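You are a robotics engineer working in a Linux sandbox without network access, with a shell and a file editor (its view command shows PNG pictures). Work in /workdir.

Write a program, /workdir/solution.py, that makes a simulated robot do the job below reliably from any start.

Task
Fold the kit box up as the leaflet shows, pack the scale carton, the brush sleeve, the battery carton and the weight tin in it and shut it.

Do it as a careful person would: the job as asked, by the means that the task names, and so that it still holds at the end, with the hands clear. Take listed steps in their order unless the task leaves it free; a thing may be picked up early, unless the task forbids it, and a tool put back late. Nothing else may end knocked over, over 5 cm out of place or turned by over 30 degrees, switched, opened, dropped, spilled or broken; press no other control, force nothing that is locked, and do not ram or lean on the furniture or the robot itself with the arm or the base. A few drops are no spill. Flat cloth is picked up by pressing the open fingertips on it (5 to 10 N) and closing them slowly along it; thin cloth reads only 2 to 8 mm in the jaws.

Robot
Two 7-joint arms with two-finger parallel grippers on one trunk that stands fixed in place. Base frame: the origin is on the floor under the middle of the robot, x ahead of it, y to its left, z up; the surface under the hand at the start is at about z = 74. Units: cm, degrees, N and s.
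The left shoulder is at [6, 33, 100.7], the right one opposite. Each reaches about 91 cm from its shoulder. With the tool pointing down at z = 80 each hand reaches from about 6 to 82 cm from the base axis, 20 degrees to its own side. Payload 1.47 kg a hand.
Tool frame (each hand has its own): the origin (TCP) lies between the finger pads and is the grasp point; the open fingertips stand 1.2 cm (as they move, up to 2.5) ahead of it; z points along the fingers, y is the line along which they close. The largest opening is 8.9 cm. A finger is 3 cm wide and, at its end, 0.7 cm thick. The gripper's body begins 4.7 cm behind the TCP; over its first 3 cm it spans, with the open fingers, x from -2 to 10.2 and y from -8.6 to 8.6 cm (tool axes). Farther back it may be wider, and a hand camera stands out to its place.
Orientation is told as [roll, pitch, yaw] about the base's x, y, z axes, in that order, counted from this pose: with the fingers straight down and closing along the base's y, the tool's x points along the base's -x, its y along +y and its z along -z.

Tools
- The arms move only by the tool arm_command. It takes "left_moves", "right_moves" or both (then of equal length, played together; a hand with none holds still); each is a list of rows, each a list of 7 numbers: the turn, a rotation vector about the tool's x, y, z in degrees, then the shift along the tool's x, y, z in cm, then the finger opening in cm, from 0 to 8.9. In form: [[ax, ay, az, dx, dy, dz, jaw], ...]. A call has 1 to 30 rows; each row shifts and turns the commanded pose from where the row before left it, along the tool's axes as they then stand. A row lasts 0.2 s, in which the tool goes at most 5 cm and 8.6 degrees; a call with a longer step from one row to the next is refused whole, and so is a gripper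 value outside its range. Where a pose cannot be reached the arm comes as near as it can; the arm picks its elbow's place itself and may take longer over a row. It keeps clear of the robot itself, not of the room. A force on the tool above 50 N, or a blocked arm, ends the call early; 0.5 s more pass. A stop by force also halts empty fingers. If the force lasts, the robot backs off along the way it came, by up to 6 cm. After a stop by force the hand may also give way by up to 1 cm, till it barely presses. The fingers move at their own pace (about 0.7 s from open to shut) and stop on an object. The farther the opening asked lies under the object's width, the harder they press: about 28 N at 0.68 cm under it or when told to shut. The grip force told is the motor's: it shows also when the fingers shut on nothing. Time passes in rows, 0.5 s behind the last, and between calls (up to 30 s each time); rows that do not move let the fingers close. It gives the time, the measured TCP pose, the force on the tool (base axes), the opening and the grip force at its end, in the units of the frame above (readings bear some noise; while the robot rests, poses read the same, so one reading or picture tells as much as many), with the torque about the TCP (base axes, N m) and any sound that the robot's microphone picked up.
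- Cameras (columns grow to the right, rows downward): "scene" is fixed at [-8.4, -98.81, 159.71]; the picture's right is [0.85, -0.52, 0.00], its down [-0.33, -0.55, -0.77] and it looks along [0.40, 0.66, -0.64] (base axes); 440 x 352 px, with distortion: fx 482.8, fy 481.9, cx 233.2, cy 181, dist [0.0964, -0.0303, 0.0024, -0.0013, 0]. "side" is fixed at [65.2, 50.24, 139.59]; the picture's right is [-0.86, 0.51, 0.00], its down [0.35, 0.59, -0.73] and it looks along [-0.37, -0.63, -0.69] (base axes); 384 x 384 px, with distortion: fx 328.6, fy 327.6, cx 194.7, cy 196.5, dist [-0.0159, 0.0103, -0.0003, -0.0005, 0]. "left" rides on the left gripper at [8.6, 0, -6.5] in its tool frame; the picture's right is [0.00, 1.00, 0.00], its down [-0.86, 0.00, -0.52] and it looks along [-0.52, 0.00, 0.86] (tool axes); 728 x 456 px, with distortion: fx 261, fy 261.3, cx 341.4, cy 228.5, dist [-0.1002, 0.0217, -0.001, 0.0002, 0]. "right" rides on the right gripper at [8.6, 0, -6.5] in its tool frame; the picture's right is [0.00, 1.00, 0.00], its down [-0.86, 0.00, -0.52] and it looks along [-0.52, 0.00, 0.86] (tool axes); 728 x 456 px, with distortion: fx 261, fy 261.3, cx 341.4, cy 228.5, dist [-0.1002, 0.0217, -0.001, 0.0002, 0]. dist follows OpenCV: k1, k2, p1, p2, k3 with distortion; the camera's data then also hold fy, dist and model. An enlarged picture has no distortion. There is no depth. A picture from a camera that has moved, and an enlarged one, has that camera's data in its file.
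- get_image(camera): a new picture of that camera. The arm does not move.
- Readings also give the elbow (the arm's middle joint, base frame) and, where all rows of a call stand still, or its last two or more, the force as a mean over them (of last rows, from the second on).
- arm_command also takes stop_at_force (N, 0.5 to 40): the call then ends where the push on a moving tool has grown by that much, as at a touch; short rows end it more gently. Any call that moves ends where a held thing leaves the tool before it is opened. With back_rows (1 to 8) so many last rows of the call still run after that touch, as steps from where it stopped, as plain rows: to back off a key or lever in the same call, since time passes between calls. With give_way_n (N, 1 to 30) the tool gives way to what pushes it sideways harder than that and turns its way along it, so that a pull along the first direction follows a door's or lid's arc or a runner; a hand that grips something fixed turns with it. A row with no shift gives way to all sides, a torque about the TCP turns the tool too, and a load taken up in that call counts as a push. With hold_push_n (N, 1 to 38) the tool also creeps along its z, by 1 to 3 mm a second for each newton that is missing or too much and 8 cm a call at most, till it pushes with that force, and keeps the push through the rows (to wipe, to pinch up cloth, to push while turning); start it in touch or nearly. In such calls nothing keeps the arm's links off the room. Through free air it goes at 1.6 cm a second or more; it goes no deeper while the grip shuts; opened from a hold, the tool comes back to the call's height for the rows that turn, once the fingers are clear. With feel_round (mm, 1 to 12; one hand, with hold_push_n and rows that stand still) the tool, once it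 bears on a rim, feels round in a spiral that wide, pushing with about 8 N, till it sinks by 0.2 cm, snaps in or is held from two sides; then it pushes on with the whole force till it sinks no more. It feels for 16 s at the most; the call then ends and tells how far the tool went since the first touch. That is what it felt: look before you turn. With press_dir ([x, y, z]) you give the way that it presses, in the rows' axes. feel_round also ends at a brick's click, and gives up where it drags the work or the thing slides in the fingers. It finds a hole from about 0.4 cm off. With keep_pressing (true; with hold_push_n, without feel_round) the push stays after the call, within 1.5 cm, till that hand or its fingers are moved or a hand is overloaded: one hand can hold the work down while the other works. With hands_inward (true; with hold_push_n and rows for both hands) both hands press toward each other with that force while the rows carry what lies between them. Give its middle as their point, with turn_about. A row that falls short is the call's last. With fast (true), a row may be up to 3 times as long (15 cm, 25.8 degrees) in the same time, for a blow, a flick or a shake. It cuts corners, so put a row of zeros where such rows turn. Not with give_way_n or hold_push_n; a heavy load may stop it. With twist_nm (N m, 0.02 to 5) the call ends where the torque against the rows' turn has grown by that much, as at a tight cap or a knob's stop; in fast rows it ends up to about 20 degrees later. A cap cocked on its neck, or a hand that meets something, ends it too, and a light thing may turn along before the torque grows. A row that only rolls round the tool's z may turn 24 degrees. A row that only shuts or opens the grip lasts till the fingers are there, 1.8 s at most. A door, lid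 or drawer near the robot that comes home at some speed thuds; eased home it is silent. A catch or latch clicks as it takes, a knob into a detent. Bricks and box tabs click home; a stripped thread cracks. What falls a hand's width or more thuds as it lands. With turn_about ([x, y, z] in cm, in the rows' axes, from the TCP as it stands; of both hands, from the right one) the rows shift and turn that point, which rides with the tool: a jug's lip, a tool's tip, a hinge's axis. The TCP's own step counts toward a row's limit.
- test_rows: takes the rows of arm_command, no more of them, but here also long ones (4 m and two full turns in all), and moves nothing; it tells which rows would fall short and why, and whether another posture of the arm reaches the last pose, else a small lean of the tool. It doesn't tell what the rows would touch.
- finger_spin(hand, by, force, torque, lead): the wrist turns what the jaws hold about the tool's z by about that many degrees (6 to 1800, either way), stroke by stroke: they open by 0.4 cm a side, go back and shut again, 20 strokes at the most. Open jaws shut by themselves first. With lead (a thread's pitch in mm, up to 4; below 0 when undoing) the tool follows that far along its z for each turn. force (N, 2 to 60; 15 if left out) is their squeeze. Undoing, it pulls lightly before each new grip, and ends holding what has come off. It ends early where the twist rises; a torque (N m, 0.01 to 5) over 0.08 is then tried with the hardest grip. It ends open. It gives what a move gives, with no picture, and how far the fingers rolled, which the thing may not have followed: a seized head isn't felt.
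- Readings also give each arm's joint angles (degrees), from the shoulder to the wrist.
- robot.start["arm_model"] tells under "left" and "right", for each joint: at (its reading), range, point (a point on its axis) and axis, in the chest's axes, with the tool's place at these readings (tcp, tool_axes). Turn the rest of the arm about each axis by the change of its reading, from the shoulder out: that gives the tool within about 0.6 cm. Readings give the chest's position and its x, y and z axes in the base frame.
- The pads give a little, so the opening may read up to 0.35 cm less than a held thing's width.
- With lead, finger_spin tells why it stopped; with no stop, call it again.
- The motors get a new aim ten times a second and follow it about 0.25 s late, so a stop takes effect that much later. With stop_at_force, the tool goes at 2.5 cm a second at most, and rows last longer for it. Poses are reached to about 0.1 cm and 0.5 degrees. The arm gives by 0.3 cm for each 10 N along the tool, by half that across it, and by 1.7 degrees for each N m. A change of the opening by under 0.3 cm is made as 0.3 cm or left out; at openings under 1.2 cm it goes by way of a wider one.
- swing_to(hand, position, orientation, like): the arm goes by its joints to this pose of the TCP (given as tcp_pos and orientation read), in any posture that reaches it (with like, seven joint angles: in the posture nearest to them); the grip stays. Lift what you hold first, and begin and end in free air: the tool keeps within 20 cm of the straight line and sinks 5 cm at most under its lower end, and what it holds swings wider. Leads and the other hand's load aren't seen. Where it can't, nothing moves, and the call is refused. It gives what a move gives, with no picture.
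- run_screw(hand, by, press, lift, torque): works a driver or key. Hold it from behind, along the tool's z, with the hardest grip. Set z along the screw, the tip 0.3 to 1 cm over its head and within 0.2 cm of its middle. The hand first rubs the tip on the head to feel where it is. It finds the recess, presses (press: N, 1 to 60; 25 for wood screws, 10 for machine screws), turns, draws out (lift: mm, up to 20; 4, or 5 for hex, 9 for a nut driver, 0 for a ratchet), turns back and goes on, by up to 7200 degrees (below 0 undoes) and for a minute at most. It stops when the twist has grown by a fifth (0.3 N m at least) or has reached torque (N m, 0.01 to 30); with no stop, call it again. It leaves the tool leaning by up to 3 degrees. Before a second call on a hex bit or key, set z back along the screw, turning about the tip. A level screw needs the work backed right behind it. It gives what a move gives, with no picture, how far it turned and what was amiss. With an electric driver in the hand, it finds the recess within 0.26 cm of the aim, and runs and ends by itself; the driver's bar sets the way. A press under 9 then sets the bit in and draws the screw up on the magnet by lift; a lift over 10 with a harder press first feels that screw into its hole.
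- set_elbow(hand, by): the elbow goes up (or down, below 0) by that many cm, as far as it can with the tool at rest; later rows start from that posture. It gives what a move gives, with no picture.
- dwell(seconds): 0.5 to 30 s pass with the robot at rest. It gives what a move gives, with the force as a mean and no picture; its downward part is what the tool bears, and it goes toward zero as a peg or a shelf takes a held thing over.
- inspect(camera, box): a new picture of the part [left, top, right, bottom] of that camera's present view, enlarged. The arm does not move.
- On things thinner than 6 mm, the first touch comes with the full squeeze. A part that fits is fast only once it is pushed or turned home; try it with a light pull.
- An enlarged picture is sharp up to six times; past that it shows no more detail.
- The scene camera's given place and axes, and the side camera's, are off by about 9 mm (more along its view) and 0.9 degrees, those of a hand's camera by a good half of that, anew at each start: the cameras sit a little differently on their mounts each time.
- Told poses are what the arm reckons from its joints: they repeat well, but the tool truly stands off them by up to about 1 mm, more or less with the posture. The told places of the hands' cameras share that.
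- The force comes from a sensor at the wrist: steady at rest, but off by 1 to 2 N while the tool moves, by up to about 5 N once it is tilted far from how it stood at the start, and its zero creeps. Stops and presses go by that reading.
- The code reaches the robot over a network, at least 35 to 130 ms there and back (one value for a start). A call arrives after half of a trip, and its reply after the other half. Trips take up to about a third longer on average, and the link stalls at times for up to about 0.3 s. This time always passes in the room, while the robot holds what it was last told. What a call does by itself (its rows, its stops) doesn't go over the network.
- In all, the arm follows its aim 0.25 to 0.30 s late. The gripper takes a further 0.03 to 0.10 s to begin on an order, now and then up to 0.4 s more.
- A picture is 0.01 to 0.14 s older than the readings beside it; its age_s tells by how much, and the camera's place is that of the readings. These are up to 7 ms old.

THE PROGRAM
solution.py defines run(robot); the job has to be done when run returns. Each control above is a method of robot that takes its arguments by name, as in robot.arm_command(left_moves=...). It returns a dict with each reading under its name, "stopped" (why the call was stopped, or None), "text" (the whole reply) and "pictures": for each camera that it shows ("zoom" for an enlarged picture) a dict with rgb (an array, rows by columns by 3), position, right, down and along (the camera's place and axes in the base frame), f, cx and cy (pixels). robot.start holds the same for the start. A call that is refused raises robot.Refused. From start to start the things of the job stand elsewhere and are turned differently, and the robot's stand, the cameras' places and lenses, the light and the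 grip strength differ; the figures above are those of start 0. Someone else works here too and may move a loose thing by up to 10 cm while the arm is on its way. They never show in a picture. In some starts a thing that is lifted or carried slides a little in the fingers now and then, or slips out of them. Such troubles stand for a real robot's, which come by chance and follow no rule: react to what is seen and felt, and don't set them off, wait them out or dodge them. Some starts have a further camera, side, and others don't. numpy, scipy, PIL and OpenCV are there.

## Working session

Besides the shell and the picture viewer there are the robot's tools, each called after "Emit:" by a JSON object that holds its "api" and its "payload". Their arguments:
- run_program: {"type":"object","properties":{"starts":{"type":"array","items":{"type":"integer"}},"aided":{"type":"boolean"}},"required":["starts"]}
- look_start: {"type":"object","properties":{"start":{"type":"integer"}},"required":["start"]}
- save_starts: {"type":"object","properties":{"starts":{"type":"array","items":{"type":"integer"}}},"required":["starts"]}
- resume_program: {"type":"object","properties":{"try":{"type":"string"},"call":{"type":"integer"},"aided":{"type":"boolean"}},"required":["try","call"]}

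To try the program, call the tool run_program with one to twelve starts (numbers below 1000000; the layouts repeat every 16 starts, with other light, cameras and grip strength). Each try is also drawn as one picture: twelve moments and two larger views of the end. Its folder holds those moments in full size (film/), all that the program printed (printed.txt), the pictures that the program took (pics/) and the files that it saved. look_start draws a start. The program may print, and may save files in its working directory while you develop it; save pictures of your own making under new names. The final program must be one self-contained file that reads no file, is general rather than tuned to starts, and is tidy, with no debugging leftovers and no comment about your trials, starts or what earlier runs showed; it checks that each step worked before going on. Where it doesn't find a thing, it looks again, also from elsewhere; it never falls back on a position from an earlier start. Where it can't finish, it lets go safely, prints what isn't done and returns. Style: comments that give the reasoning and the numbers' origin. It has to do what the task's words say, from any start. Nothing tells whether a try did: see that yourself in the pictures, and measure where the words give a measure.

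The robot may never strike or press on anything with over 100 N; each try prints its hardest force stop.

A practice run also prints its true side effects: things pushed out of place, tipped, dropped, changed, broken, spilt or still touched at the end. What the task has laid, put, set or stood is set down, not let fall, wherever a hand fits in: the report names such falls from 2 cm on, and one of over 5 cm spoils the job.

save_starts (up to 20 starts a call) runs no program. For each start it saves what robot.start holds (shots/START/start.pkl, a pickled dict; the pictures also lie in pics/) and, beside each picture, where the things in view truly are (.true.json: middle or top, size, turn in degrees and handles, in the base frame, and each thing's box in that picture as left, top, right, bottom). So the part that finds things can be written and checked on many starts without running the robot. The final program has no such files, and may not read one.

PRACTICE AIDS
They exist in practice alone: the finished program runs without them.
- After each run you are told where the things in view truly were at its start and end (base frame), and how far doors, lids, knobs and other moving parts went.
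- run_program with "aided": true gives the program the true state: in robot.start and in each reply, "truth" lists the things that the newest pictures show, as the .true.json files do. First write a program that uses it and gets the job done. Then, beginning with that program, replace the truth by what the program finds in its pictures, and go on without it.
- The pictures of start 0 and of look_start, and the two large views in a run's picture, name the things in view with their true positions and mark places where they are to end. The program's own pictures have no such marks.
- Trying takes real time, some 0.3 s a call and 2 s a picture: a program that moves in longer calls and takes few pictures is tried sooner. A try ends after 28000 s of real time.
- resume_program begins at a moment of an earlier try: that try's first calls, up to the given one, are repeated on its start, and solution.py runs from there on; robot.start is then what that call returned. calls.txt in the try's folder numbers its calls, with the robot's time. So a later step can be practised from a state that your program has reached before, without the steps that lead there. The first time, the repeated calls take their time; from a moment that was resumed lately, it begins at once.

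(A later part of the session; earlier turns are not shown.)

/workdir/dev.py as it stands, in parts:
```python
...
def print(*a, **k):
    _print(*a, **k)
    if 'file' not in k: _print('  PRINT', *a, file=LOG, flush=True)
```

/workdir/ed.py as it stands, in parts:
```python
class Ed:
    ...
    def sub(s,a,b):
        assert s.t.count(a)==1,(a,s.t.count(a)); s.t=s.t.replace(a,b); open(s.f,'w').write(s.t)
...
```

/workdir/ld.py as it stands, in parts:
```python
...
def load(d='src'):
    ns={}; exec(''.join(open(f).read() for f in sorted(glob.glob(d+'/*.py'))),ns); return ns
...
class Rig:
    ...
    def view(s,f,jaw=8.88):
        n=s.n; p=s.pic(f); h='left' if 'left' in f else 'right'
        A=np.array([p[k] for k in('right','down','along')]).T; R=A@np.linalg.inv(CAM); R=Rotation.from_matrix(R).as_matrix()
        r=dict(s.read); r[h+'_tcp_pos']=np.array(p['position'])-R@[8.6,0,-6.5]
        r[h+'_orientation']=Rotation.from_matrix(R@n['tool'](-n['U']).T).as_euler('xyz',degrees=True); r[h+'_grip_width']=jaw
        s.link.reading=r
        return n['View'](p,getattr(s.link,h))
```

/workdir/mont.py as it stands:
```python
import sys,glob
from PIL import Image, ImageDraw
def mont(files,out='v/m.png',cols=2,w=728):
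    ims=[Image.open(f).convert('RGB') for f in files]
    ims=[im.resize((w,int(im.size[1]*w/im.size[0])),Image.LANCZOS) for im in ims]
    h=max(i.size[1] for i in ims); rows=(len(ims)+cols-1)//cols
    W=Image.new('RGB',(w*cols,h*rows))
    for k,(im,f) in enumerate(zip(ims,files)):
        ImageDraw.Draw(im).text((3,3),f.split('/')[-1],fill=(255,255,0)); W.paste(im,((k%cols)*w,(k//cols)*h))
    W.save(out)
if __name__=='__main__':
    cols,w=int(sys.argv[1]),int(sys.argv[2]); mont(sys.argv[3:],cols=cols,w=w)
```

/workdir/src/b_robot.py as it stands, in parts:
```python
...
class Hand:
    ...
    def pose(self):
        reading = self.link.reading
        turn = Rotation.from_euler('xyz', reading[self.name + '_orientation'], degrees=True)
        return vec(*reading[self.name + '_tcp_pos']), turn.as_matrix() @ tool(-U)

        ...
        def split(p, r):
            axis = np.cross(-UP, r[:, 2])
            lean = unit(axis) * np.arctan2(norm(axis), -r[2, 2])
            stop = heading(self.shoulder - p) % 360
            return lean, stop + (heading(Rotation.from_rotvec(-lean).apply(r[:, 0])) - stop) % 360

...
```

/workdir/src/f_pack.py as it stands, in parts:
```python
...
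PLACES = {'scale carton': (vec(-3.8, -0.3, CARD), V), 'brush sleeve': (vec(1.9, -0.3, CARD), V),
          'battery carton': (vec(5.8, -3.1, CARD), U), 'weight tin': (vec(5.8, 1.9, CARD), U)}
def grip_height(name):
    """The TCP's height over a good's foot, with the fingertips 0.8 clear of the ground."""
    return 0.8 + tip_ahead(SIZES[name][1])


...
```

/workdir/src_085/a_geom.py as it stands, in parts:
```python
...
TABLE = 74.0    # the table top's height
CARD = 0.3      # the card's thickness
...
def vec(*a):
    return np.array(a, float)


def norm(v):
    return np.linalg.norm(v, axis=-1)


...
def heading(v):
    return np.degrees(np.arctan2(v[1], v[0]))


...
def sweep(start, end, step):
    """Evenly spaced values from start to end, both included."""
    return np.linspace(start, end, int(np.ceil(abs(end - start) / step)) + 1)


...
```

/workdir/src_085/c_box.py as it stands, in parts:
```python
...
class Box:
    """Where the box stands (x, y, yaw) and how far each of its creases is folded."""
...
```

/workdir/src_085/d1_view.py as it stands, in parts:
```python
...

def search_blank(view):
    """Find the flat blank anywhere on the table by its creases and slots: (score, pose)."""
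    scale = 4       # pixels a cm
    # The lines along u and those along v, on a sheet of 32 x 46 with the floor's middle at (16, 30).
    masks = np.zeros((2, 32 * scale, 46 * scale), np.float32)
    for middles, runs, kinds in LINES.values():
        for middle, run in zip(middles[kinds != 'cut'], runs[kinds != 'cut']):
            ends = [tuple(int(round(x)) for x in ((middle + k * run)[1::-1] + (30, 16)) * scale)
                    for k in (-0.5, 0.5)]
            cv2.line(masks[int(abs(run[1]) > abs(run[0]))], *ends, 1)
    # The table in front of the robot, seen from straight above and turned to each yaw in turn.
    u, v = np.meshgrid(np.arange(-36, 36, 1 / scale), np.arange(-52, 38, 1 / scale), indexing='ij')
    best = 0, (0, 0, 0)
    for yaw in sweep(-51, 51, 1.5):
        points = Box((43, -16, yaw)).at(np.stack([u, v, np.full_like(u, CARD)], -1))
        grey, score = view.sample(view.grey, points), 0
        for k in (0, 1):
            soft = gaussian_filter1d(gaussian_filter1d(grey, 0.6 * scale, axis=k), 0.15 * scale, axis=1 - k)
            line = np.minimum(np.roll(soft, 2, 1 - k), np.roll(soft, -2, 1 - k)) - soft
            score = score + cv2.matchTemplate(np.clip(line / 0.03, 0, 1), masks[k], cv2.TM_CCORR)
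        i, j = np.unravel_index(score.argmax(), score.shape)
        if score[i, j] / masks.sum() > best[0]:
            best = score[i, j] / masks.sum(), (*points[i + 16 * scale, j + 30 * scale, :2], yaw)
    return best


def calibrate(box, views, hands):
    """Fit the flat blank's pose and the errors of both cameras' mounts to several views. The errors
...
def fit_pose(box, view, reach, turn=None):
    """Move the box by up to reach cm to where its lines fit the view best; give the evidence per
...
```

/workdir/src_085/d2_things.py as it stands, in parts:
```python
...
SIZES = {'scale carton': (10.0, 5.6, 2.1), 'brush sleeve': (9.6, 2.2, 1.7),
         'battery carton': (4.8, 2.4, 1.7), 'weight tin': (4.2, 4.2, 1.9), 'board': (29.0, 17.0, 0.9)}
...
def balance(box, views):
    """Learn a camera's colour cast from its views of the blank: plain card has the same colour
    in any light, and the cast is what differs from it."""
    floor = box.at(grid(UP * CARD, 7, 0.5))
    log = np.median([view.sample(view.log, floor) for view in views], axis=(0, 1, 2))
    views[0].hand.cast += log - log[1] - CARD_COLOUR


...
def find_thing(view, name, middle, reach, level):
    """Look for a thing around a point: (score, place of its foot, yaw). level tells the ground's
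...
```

View /workdir/v/m.png

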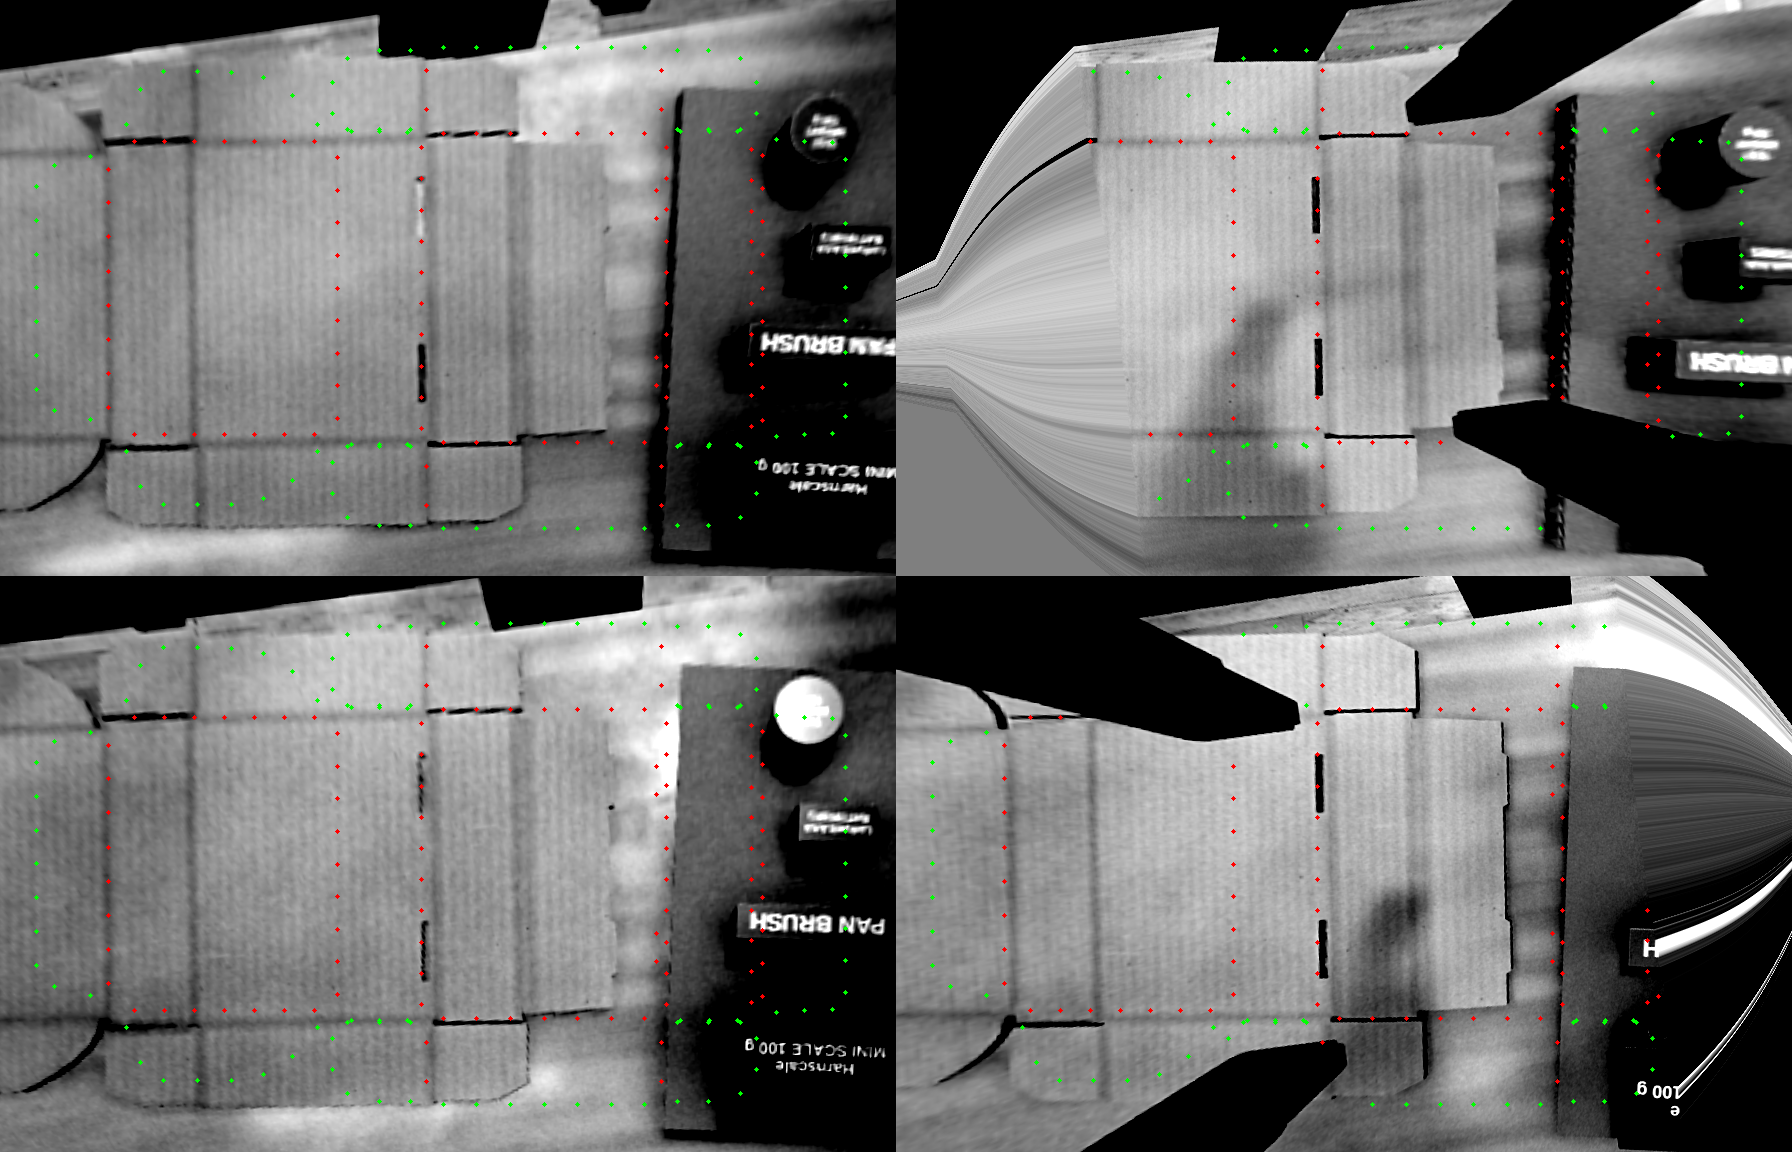

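```bash
cd /workdir; ls runs/094_start358/pics runs/094_start358/film; cat runs/094_start358/printed.txt; sed -n 28,60p runs/094_start358/calls.txt; python mont.py 3 600 $(ls runs/094_start358/pics/*.png | tail -6)
```

```text
runs/094_start358/film:
00_0s.png
01_5s.png
02_13s.png
03_21s.png
04_26s.png
05_32s.png
06_40s.png
07_46s.png
08_53s.png
09_58s.png
10_64s.png
11_68s.png

runs/094_start358/pics:
000_left.json
000_left.png
000_right.json
000_right.png
000_scene.json
000_scene.png
000_side.json
000_side.png
009_right.json
009_right.png
012_right.json
012_right.png
016_right.json
016_right.png
019_right.json
019_right.png
026_left.json
026_left.png
029_left.json
029_left.png
033_left.json
033_left.png
036_left.json
036_left.png
040_left.json
040_left.png
046_right.json
046_right.png
Stopped because stopped in row 3 (right hand): the force on the tool passed its limit at 53 N (the readings are from after the stop); the commanded pose is now the measured one. Not done: lay the blank straight; fold the tray; fold the lid; pack the scale carton; pack the brush sleeve; pack the battery carton; pack the weight tin; shut the lid
28 42.4 s arm_command
29 43.2 s arm_command
30 43.2 s get_image
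31 46.1 s arm_command
32 46.9 s arm_command
33 47.9 s get_image
34 50.0 s arm_command
35 50.8 s arm_command
36 53.0 s arm_command
37 53.8 s arm_command
38 53.9 s get_image
39 56.4 s arm_command
40 58.1 s arm_command
41 59.2 s arm_command
42 60.0 s arm_command
43 61.5 s arm_command
44 64.3 s arm_command
45 65.1 s arm_command
46 66.7 s arm_command
47 67.9 s arm_command
```

View /workdir/v/m.png

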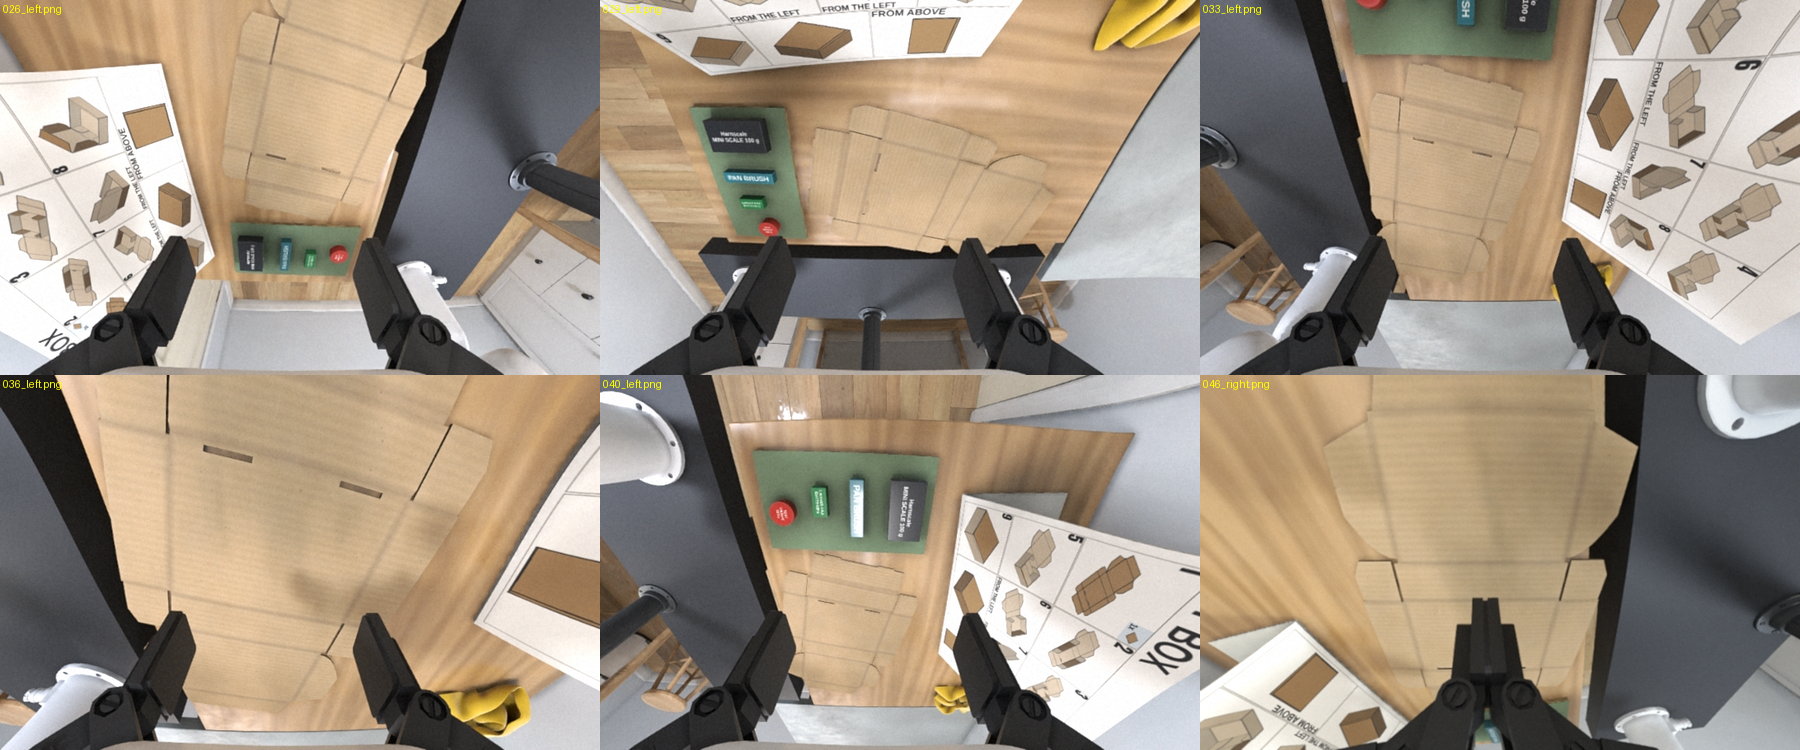

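View /workdir/runs/094_start358/film.png

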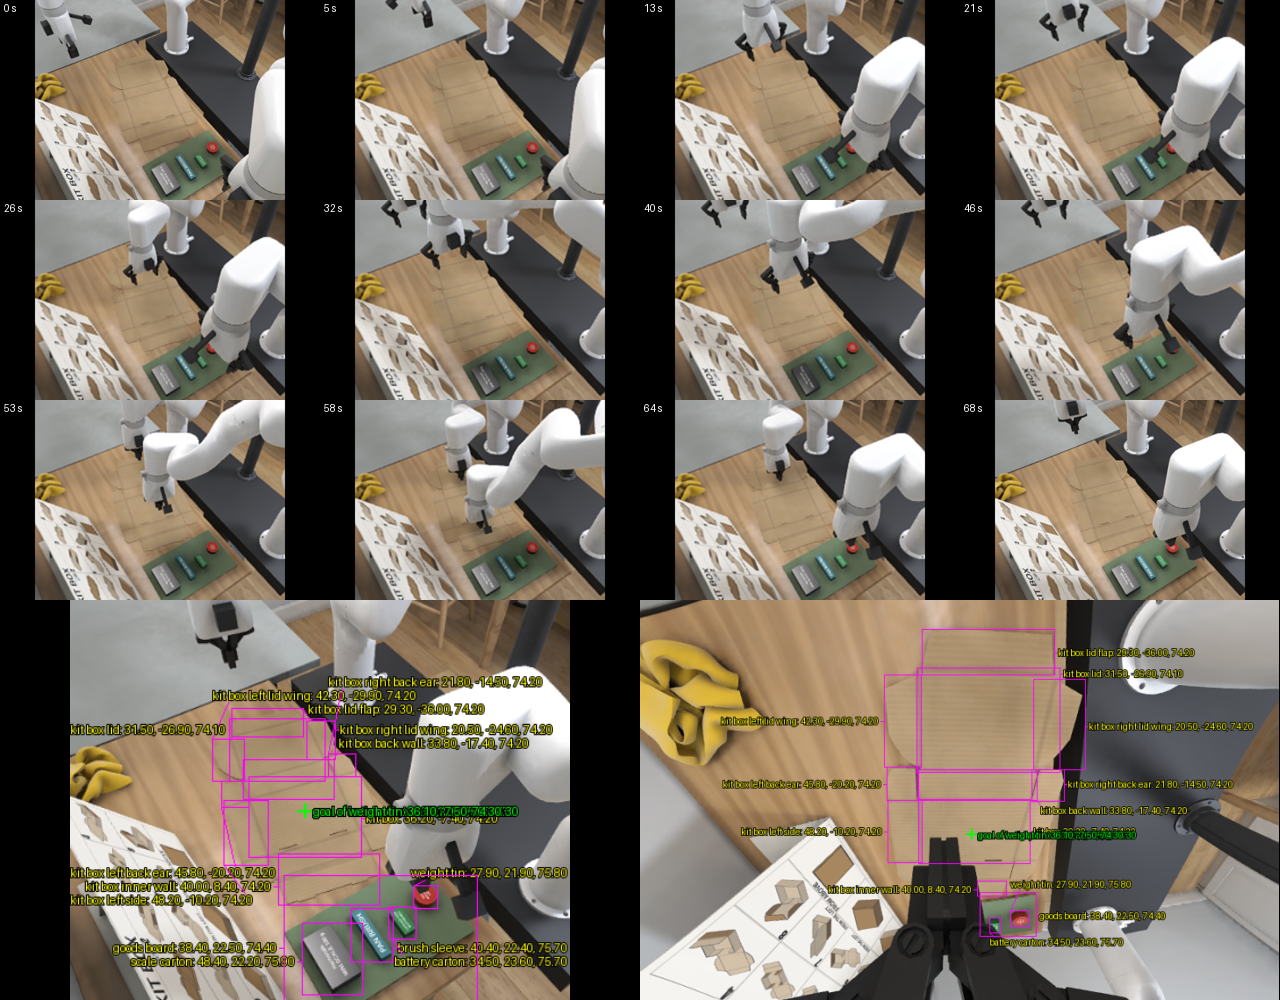

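```bash
cd /workdir; cat exp/p1.py | head -40; cat > exp/show.py <<'E'
def run(robot):
    r=robot.start
    print({k:v for k,v in r.items() if k.startswith(('left_','right_','stopped','time','heard'))})
E
cp exp/show.py solution.py
```

```text
def tell(tag, hand):
    print(tag, hand.pose[0].round(2), hand.force.round(1), np.round(hand.link.reading['left_joint angles']), hand.link.reading['left_elbow'], hand.link.reading['time'])

def run(robot):
    job = Packer(robot); left = job.left; left.jaw = 0.0
    job.box = box = Box((45.2, -15.0, -3))
    start = left.pose
    tell('start', left)
    for force, dv in ((35, 0), (30, 0), (25, 0), (35, 2), (35, -2), (30, -2), (25, -4)):
        left.aim = left.pose
        left.move(start[0] + V * dv + UP, start[1]); left.move(start[0] + V * dv, start[1])
        print('--', force, dv, 'dist', norm(left.pose[0][:2] - left.shoulder[:2]).round(1))
        try:
            left.press(force, 10, keep_pressing=True); tell('press', left)
            left.press_true(force, keep_pressing=True); tell('true', left)
            job.link.dwell(3); tell('dwell', left)
            left.press(1, 3)
        except Failed as e:
            tell('FAIL ' + str(e)[:80], left)
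        left.come_off(UP * 2)
```

Emit:
{"api": "resume_program", "payload": {"try": "094_start358", "call": 40}}

```text
start 358: the program ran to its end; ended at 58 s after 0 calls; force stops 0; side effects: kit front is still touched; kit lid is still touched; picture: runs/095_start358/film.png
truly, at the start (base frame, cm): kit box middle [35.8, -7.3, 74.1], turned 166.0 degrees; scale carton middle [48.4, 22.2, 75.9], turned -92.0 degrees; kit box inside top [35.8, -7.4, 74.3], turned 166.0 degrees; brush sleeve middle [40.4, 22.4, 75.7], turned -92.0 degrees; battery carton middle [34.5, 23.6, 75.7], turned -92.0 degrees; weight tin middle [27.9, 21.9, 75.8], turned -92.0 degrees; kit box left lid wing middle [41.9, -29.8, 74.1], turned to 0.0 degrees (shut 90.0, open 0.0); duster middle [71.8, -39.8, 76.1], its own corners [[65.7, -42.5, 74.1], [62.3, -34.9, 74.4], [73.2, -44.9, 78.2], [77.3, -48.2, 74.1]], 21% lying open; kit box left back ear middle [45.3, -20.1, 74.1], turned to 0.0 degrees (shut 90.0, open 0.0); kit box left side middle [47.8, -10.2, 74.1], turned to 0.0 degrees (shut 90.0, open 0.0); kit box lid middle [31.0, -26.8, 74.1], turned to -0.0 degrees (shut 90.0, open 0.0); kit box lid flap middle [28.8, -35.9, 74.1], turned to 0.0 degrees (shut 90.0, open 0.0); kit box back wall middle [33.4, -17.3, 74.1], turned to -0.0 degrees (shut 90.0, open 0.0); kit box left front ear middle [50.2, -0.2, 74.1], turned to -0.0 degrees (shut 90.0, open 0.0); goods board middle [38.4, 22.5, 74.4], turned -92.0 degrees; leaflet middle [68.8, 4.4, 87.3], turned -87.0 degrees
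truly, at the end (base frame, cm): kit box middle [35.8, -7.3, 74.2], turned 166.0 degrees; scale carton middle [48.4, 22.2, 75.9], turned -92.0 degrees; kit box inside top [35.8, -7.4, 74.3], turned 166.0 degrees; brush sleeve middle [40.4, 22.4, 75.7], turned -92.0 degrees; battery carton middle [34.5, 23.6, 75.7], turned -92.0 degrees; weight tin middle [27.9, 21.9, 75.8], turned -92.0 degrees; kit box front wall middle [38.3, 2.8, 74.1], turned to -0.0 degrees (shut 90.0, open 0.0); kit box lid middle [31.1, -26.8, 74.1], turned to 0.0 degrees (shut 90.0, open 0.0); kit box wall top middle [39.0, 5.7, 74.1], turned to 0.0 degrees (shut 90.0, open 0.0); kit box inner wall middle [39.7, 8.5, 74.2], turned to -0.0 degrees (shut 90.0, open 0.0); kit box back wall middle [33.4, -17.3, 74.1], turned to -0.0 degrees (shut 90.0, open 0.0); kit box right lid wing middle [20.1, -24.5, 74.2], turned to 0.0 degrees (shut 90.0, open 0.0); kit box left lid wing middle [41.9, -29.8, 74.2], turned to 0.0 degrees (shut 90.0, open 0.0); kit box right front ear middle [26.3, 5.6, 74.2], turned to 0.0 degrees (shut 90.0, open 0.0); kit box left front ear middle [50.2, -0.2, 74.2], turned to 0.0 degrees (shut 90.0, open 0.0); kit box lid flap middle [28.8, -35.9, 74.1], turned to 0.0 degrees (shut 90.0, open 0.0)
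truly, parts that move: kit box left lid wing turns from 90 (shut) to 0 (open) degrees: 0 at the start, 0 to 0 on the way, 0 at the end; kit box left back ear turns from 90 (shut) to 0 (open) degrees: 0 at the start, 0 to 0 on the way, 0 at the end; kit box left side turns from 90 (shut) to 0 (open) degrees: 0 at the start, 0 to 0 on the way, 0 at the end; kit box lid turns from 90 (shut) to 0 (open) degrees: -0 at the start, -0 to -0 on the way, 0 at the end; kit box lid flap turns from 90 (shut) to 0 (open) degrees: 0 at the start, 0 to 0 on the way, 0 at the end; kit box back wall turns from 90 (shut) to 0 (open) degrees: -0 at the start, -0 to -0 on the way, -0 at the end; kit box left front ear turns from 90 (shut) to 0 (open) degrees: -0 at the start, -0 to -0 on the way, 0 at the end; kit box right lid wing turns from 90 (shut) to 0 (open) degrees: 0 at the start, 0 to 0 on the way, 0 at the end
{'stopped': None, 'time': 58.1, 'left_tcp_pos': [38.12, 2.27, 76.7], 'left_orientation': [0.1, 0.0, -104.1], 'left_force': [-2.4, 3.0, 10.1], 'left_mean force': [-2.64, 3.11, 10.31], 'left_wrist_torque': [0.08, 0.13, 0.01], 'left_grip_width': 0.0, 'left_gripper_force': 22.3, 'left_joint angles': [34.4, 16.5, 8.9, 134.2, -5.1, 29.5, 123.3], 'left_elbow': [16.49, 24.78, 127.29], 'right_tcp_pos': [31.53, -23.86, 76.67], 'right_orientation': [0.1, 0.1, 76.0], 'right_force': [-4.2, -2.2, 12.5], 'right_mean force': [-3.62, -2.12, 10.73], 'right_wrist_torque': [-0.06, 0.07, 0.01], 'right_grip_width': 0.0, 'right_gripper_force': 21.6, 'right_joint angles': [2.1, -10.7, 20.4, 168.8, 10.0, 21.6, 116.8], 'right_elbow': [5.32, -31.2, 130.39]}
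```

Emit:
{"api": "resume_program", "payload": {"try": "094_start358", "call": 41}}

```text
start 358: the program ran to its end; ended at 59 s after 0 calls; force stops 1, the hardest at 53 N; side effects: kit front is still touched; kit lid is still touched; picture: runs/096_start358/film.png
truly, at the start (base frame, cm): kit box middle [35.8, -7.3, 74.1], turned 166.0 degrees; scale carton middle [48.4, 22.2, 75.9], turned -92.0 degrees; kit box inside top [35.8, -7.4, 74.3], turned 166.0 degrees; brush sleeve middle [40.4, 22.4, 75.7], turned -92.0 degrees; battery carton middle [34.5, 23.6, 75.7], turned -92.0 degrees; weight tin middle [27.9, 21.9, 75.8], turned -92.0 degrees; kit box left lid wing middle [41.9, -29.8, 74.1], turned to 0.0 degrees (shut 90.0, open 0.0); duster middle [71.8, -39.8, 76.1], its own corners [[65.7, -42.5, 74.1], [62.3, -34.9, 74.4], [73.2, -44.9, 78.2], [77.3, -48.2, 74.1]], 21% lying open; kit box left back ear middle [45.3, -20.1, 74.1], turned to 0.0 degrees (shut 90.0, open 0.0); kit box left side middle [47.8, -10.2, 74.1], turned to 0.0 degrees (shut 90.0, open 0.0); kit box lid middle [31.0, -26.8, 74.1], turned to -0.0 degrees (shut 90.0, open 0.0); kit box lid flap middle [28.8, -35.9, 74.1], turned to 0.0 degrees (shut 90.0, open 0.0); kit box back wall middle [33.4, -17.3, 74.1], turned to -0.0 degrees (shut 90.0, open 0.0); kit box left front ear middle [50.2, -0.2, 74.1], turned to -0.0 degrees (shut 90.0, open 0.0); goods board middle [38.4, 22.5, 74.4], turned -92.0 degrees; leaflet middle [68.8, 4.4, 87.3], turned -87.0 degrees
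truly, at the end (base frame, cm): kit box middle [36.2, -7.4, 74.2], turned 167.0 degrees; scale carton middle [48.4, 22.2, 75.9], turned -92.0 degrees; kit box inside top [36.1, -7.5, 74.3], turned 167.0 degrees; brush sleeve middle [40.4, 22.4, 75.7], turned -92.0 degrees; battery carton middle [34.5, 23.6, 75.7], turned -92.0 degrees; weight tin middle [27.9, 21.9, 75.8], turned -92.0 degrees; kit box front wall middle [38.6, 2.7, 74.1], turned to 0.0 degrees (shut 90.0, open 0.0); kit box lid middle [31.5, -26.9, 74.1], turned to 0.0 degrees (shut 90.0, open 0.0); kit box wall top middle [39.3, 5.6, 74.2], turned to 0.0 degrees (shut 90.0, open 0.0); kit box inner wall middle [39.9, 8.5, 74.2], turned to -0.0 degrees (shut 90.0, open 0.0); kit box back wall middle [33.8, -17.4, 74.2], turned to -0.0 degrees (shut 90.0, open 0.0); kit box left lid wing middle [42.3, -29.9, 74.2], turned to 0.1 degrees (shut 90.0, open 0.0); kit box right lid wing middle [20.5, -24.6, 74.2], turned to 0.1 degrees (shut 90.0, open 0.0); kit box right front ear middle [26.6, 5.5, 74.2], turned to 0.0 degrees (shut 90.0, open 0.0); kit box left front ear middle [50.5, -0.2, 74.2], turned to 0.0 degrees (shut 90.0, open 0.0); kit box lid flap middle [29.3, -36.0, 74.2], turned to 0.0 degrees (shut 90.0, open 0.0)
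truly, parts that move: kit box left lid wing turns from 90 (shut) to 0 (open) degrees: 0 at the start, 0 to 0.1 on the way, 0.1 at the end; kit box left back ear turns from 90 (shut) to 0 (open) degrees: 0 at the start, 0 to 0 on the way, 0 at the end; kit box left side turns from 90 (shut) to 0 (open) degrees: 0 at the start, 0 to 0 on the way, 0 at the end; kit box lid turns from 90 (shut) to 0 (open) degrees: -0 at the start, -0 to -0 on the way, 0 at the end; kit box lid flap turns from 90 (shut) to 0 (open) degrees: 0 at the start, 0 to 0 on the way, 0 at the end; kit box back wall turns from 90 (shut) to 0 (open) degrees: -0 at the start, -0 to -0 on the way, -0 at the end; kit box left front ear turns from 90 (shut) to 0 (open) degrees: -0 at the start, -0 to -0 on the way, 0 at the end; kit box front wall turns from 90 (shut) to 0 (open) degrees: -0 at the start, -0 to -0 on the way, 0 at the end
{'stopped': 'stopped in row 3 (right hand): the force on the tool passed its limit at 53 N (the readings are from after the stop); the commanded pose is now the measured one', 'time': 59.2, 'left_tcp_pos': [38.38, 2.19, 76.73], 'left_orientation': [0.0, 0.0, -103.1], 'left_force': [0.4, -0.2, 0.2], 'left_wrist_torque': [0.03, 0.05, 0.0], 'left_grip_width': 0.0, 'left_gripper_force': 22.6, 'left_joint angles': [34.5, 16.7, 8.7, 133.7, -5.0, 29.8, 124.1], 'left_elbow': [16.59, 24.8, 127.31], 'right_tcp_pos': [32.32, -24.01, 76.67], 'right_orientation': [0.6, 0.1, 77.4], 'right_force': [-1.0, -0.9, 1.7], 'right_wrist_torque': [0.07, -0.04, 0.02], 'right_grip_width': 0.0, 'right_gripper_force': 22.0, 'right_joint angles': [1.2, -9.2, 19.9, 167.2, 8.8, 22.3, 115.2], 'right_elbow': [6.1, -31.19, 130.41], 'stopped in row 3 (right hand)': 'the force on the tool passed its limit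 at 53 N (the readings are from after the stop); the commanded pose is now the measured one'}
```

```bash
cd /workdir; python - <<'E'
import pickle
s=pickle.load(open('shots/6/start.pkl','rb'))
for j in s['arm_model']['right']['joints'] if 'joints' in s['arm_model']['right'] else s['arm_model']['right']: print(j)
E
ls runs | grep -E "start(6|22|38|214|230|246)$"
```

```text
at
range
point
axis
slides
tcp
tool_axes
058_start22
059_start22
078_start214
079_start214
079_start230
085_start246
```

```bash
cd /workdir; cat runs/094_start359/printed.txt; ls runs/094_start359/pics/*.png | tail -12; sed -n 462,510p runs/094_start359/calls.txt | awk '{printf "%s %s %s; ", $1,$2,substr($4,1,3)}'; python mont.py 3 600 $(ls runs/094_start359/pics/*.png | tail -9)
```

```text
Trying again: left hand out of reach, approached as far as the arm can
Stopped because left hand out of reach, approached as far as the arm can. Not done: pack the scale carton; pack the brush sleeve; pack the battery carton; pack the weight tin; shut the lid
runs/094_start359/pics/445_right.png
runs/094_start359/pics/458_right.png
runs/094_start359/pics/470_right.png
runs/094_start359/pics/479_left.png
runs/094_start359/pics/487_right.png
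runs/094_start359/pics/509_right.png
runs/094_start359/pics/517_left.png
runs/094_start359/pics/522_left.png
runs/094_start359/pics/526_left.png
runs/094_start359/pics/535_left.png
runs/094_start359/pics/538_left.png
runs/094_start359/pics/541_left.png
462 973.6 arm; 463 975.2 arm; 464 976.1 arm; 465 976.2 get; 466 979.2 arm; 467 982.7 swi; 468 985.8 arm; 469 986.6 arm; 470 986.7 get; 471 989.6 arm; 472 990.4 arm; 473 994.1 arm; 474 994.2 get; 475 995.3 arm; 476 996.7 arm; 477 997.8 arm; 478 998.9 arm; 479 1000.5 arm; 480 1003.2 arm; 481 1004.0 arm; 482 1004.2 get; 483 1006.8 arm; 484 1007.7 arm; 485 1007.8 get; 486 1010.1 arm; 487 1011.0 arm; 488 1011.1 get; 489 1013.5 arm; 490 1016.0 arm; 491 1018.0 arm; 492 1018.8 arm; 493 1022.7 arm; 494 1023.8 arm; 495 1025.5 arm; 496 1026.3 arm; 497 1027.4 arm; 498 1031.5 arm; 499 1033.0 arm; 500 1037.8 swi; 501 1042.5 arm; 502 1043.4 arm; 503 1045.0 arm; 504 1048.8 swi; 505 1049.9 arm; 506 1050.8 arm; 507 1051.7 arm; 508 1052.9 arm; 
```

View /workdir/v/m.png

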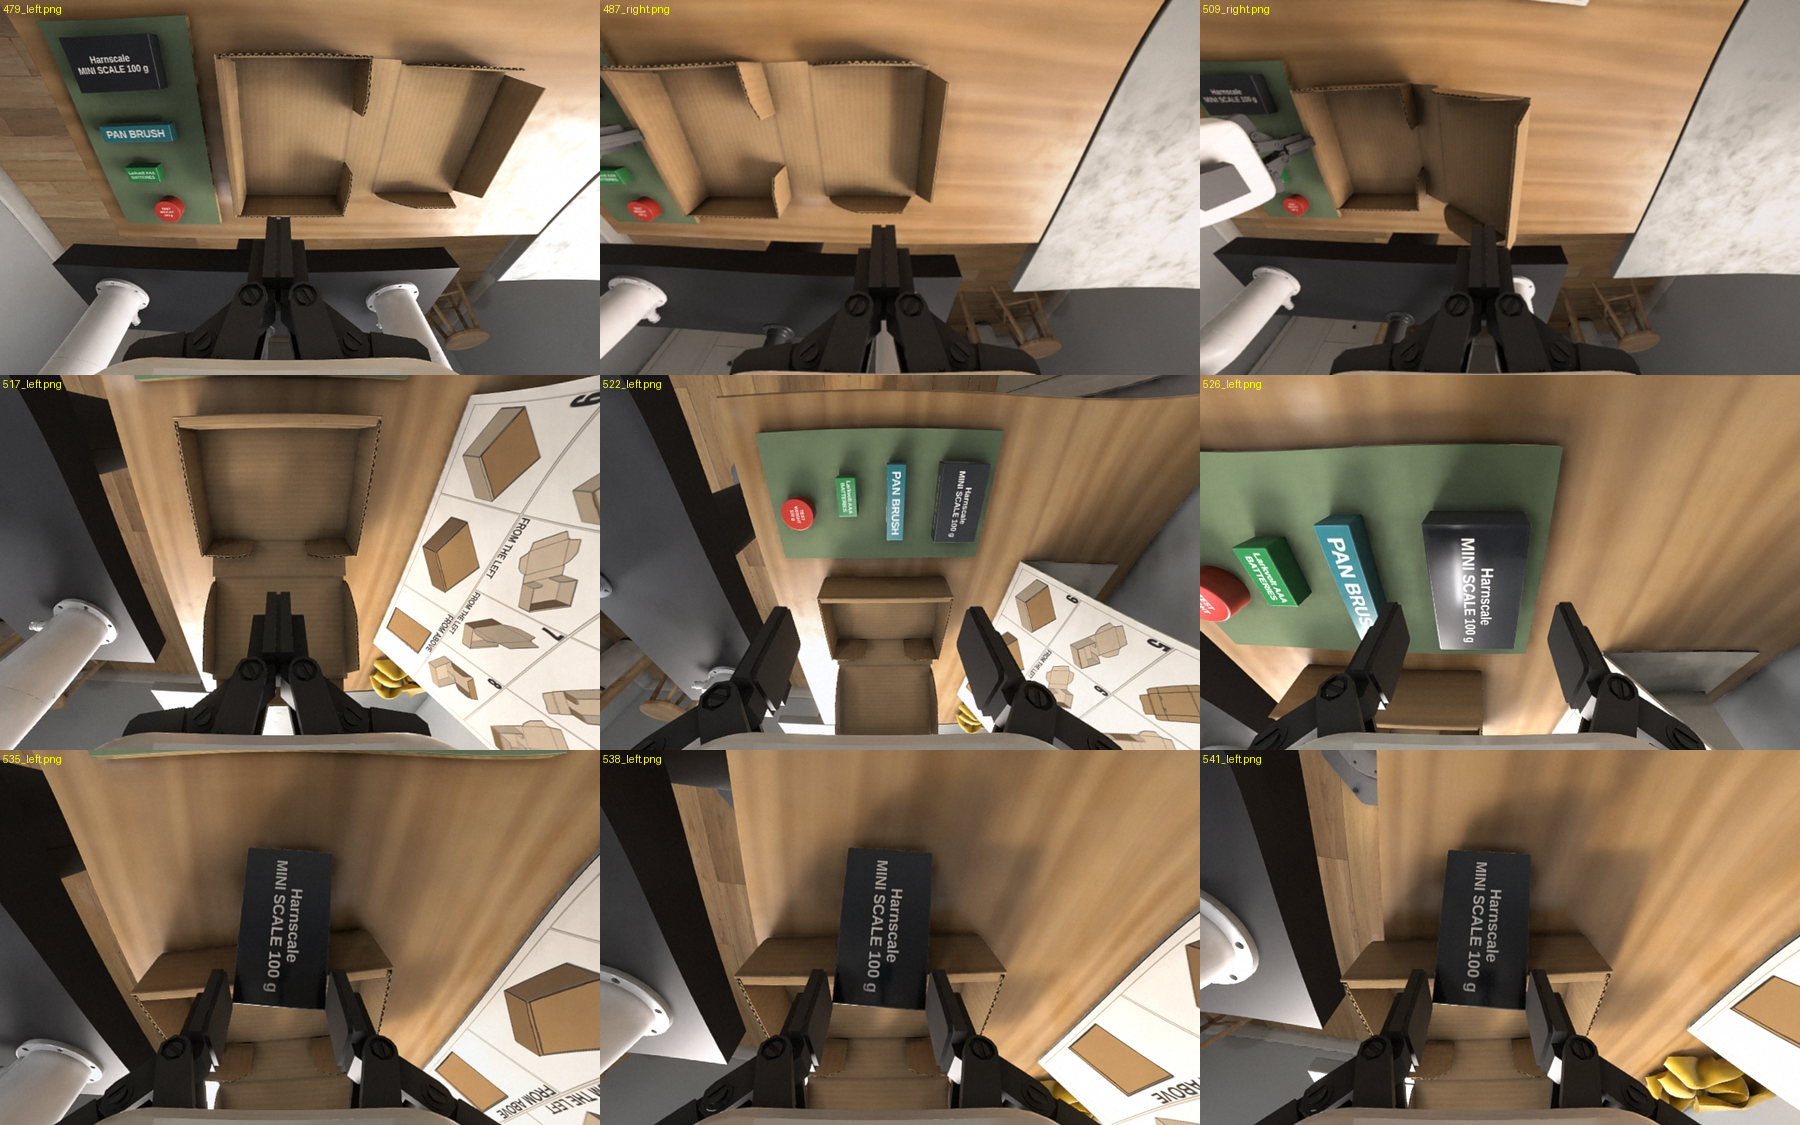

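```bash
cd /workdir
cat runs/094_start35[45]/printed.txt; cat > t32.py <<'E'
from ld import *
from multiprocessing import Pool
n=load(); globals().update({k:v for k,v in n.items() if not k.startswith('__')})
def work(d):
    fs=sorted(f for f in glob.glob(d+'/pics/*.png') if '/000' not in f); out=[]
    if len(fs)<30: return out
    g=Rig(n); views=[g.view(f) for f in fs[:8]]
    box=Box(max(search_blank(v) for v in views[1:3])[1]); calibrate(box,views,(g.link.right,g.link.left))
    balance(box,[v for v in views if v.hand is g.link.left])
    for f in fs[30:]:
        if 'left' not in f: continue
        g.view(f); z=g.link.left.pose[0][2]
        if not 83.5<z<84.6 or g.link.left.pose[1][2,2]>-0.99: continue
        r={}
        for name in PLACES:
            if abs(z-(TABLE+CARD+6.7+grip_height(name)))>0.3: continue
            v=g.view(f,SIZES[name][1]-0.2); tcp,R=g.link.left.pose
            s,p,yaw=find_thing(v,name,tcp,4.5,lambda _:tcp[2]-grip_height(name)); r[name]=(round(s,2),((p-tcp)@R)[:2].round(1).tolist(),round((yaw-heading(R[:,0])+90)%180-90))
        if r: k=max(r,key=r.get); out.append((d[5:],f[-12:-9],k.split()[0],*r[k]))
    return out
if __name__=='__main__':
    ds=[d for pat in sys.argv[1:] for d in sorted(glob.glob('runs/'+pat))]
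    with Pool(2) as P: R=sum(P.map(work,ds,1),[])
    pickle.dump(R,open('v/hang.pkl','wb'))
    for name in('scale','brush','battery','weight'):
        q=[r for r in R if r[2]==name]; print(name,len(q),'scores',np.percentile([r[3] for r in q],[0,5,25,50,100]).round(2))
        for r in q:
            if r[3]<0.45 or abs(r[4][0])>0.7 or abs(r[4][1])>0.5: print('  ',r)
E
sed -i '1a import pickle' t32.py; time python t32.py '08[5-9]*' '09[0-4]*' | sed 's/np.float64//g'
```

```text
Trying again: the battery carton slips out as it is lifted
The box is folded, packed and shut.
Trying again: the weight tin slips out on the way
The box is folded, packed and shut.
scale 36 scores [0.09 0.1  0.63 0.7  0.84]
   ('089_start325', '553', 'scale', (0.79), [3.4, 0.1], -1)
   ('094_start359', '535', 'scale', (0.09), [2.4, 0.7], 11)
   ('094_start359', '538', 'scale', (0.11), [1.8, 1.2], 29)
   ('094_start359', '541', 'scale', (0.09), [1.9, 1.0], 26)
brush 33 scores [0.4  0.43 0.47 0.52 0.62]
   ('085_start229', '557', 'brush', (0.43), [0.0, 0.1], 0)
   ('086_start313', '589', 'brush', (0.4), [0.3, 0.0], 1)
   ('088_start319', '567', 'brush', (0.43), [-0.3, 0.0], 0)
   ('094_start355', '587', 'brush', (0.44), [-0.0, 0.1], 1)
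battery 33 scores [0.56 0.59 0.63 0.65 0.7 ]
weight 33 scores [0.66 0.76 0.83 0.86 0.9 ]
real	1m32.355s
user	2m56.196s
sys	0m2.040s
```

```bash
cd /workdir; cp -r src src_093; cat > e1.py <<'E'
from ed import Ed
Ed('d1_view.py').sub('''def search_blank(view):
    """Find the flat blank anywhere on the table by its creases and slots: (score, pose)."""
''','''def match_creases(view):
    """The poses, anywhere on the table, at which the view looks most like the flat blank's creases."""
''').sub('''    best = 0, (0, 0, 0)
    for yaw in sweep(-51, 51, 1.5):
''','''    matches = []
    for yaw in sweep(-51, 51, 1.5):
''').sub('''        i, j = np.unravel_index(score.argmax(), score.shape)
        if score[i, j] / masks.sum() > best[0]:
            best = score[i, j] / masks.sum(), (*points[i + 16 * scale, j + 30 * scale, :2], yaw)
    return best
''','''        peaks = np.argwhere(score == cv2.dilate(score, np.ones((8 * scale + 1,) * 2)))
        matches += [(score[i, j], *points[i + 16 * scale, j + 30 * scale, :2], yaw) for i, j in peaks]
    return [pose for _, *pose in sorted(matches)[-12:]]


def search_blank(views):
    """Find the flat blank: (score, pose). Its creases repeat from panel to panel and may be faint,
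    so each match is judged by all of the blank's lines, in all views."""
    fits = []
    for pose in (pose for view in views for pose in match_creases(view)):
        boxes = [Box(pose) for _ in views]
        score = np.mean([fit_pose(box, view, 1.5) for box, view in zip(boxes, views)])
        fits.append((score, tuple(np.median([box.pose for box in boxes], axis=0))))
    return max(fits)
''')
E
cat ed.py; python e1.py; grep -n "def search_blank" -A10 src/d1_view.py; cat > t33.py <<'E'
from ld import *
from multiprocessing import Pool
n=load(); globals().update({k:v for k,v in n.items() if not k.startswith('__')})
def work(d):
    fs=sorted(f for f in glob.glob(d+'/pics/*.png') if '/000' not in f)
    if len(fs)<9 or not all('right' in f for f in fs[:4]) or not all('left' in f for f in fs[4:9]): return None
    g=Rig(n); views=[g.view(f) for f in fs[:8]]
    fits=[]
    for pose in (p for v in views[:3] for p in match_creases(v)):
        boxes=[Box(pose) for _ in range(3)]
        s=np.mean([fit_pose(b,v,1.5) for b,v in zip(boxes,views)]); fits.append((s,tuple(np.median([b.pose for b in boxes],axis=0))))
    s,pose=max(fits); wrong=max([f[0] for f in fits if norm(vec(*f[1][:2])-pose[:2])>3] or [0]); good=sum(norm(vec(*f[1][:2])-pose[:2])<1 for f in fits)
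    box=Box(pose); calibrate(box,views,(g.link.right,g.link.left))
    ag=[fit_pose(Box(box.pose),v,0.2) for v in views]
    return f'{d[5:]} {s:.2f} wrong {wrong:.2f} good {good} d {(box.pose-pose).round(1)} agree {min(ag):.2f}'
if __name__=='__main__':
    ds=[d for pat in sys.argv[1:] for d in sorted(glob.glob('runs/'+pat))]
    with Pool(2) as P:
        for r in P.imap(work,ds,1):
            if r: print(r,flush=True)
E
time python t33.py '07[4-9]*' '08*' '09[0-4]*'
```

```text
class Ed:
    def __init__(s,f): s.f='/workdir/src/'+f; s.t=open(s.f).read()
    def sub(s,a,b):
        assert s.t.count(a)==1,(a,s.t.count(a)); s.t=s.t.replace(a,b); open(s.f,'w').write(s.t)
    def rep(s,a,b,new):
        i=s.t.index(a); j=s.t.index(b,i) if b else len(s.t); s.t=s.t[:i]+new+s.t[j:]; open(s.f,'w').write(s.t)Traceback (most recent call last):
  File "/workdir/e1.py", line 6, in <module>
    ''').sub('''    best = 0, (0, 0, 0)
         ^^^
AttributeError: 'NoneType' object has no attribute 'sub'
multiprocessing.pool.RemoteTraceback: 
"""
Traceback (most recent call last):
  File "/workdir/t33.py", line 10, in work
    boxes=[Box(pose) for _ in range(3)]
           ~~~^^^^^^
  File "<string>", line 355, in __init__
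TypeError: vec() argument after * must be an iterable, not numpy.float32
"""

The above exception was the direct cause of the following exception:

Traceback (most recent call last):
  File "/workdir/t33.py", line 19, in <module>
    for r in P.imap(work,ds,1):
             ~~~~~~^^^^^^^^^^^
TypeError: vec() argument after * must be an iterable, not numpy.float32

real	0m1.051s
user	0m1.739s
sys	0m0.131s
```

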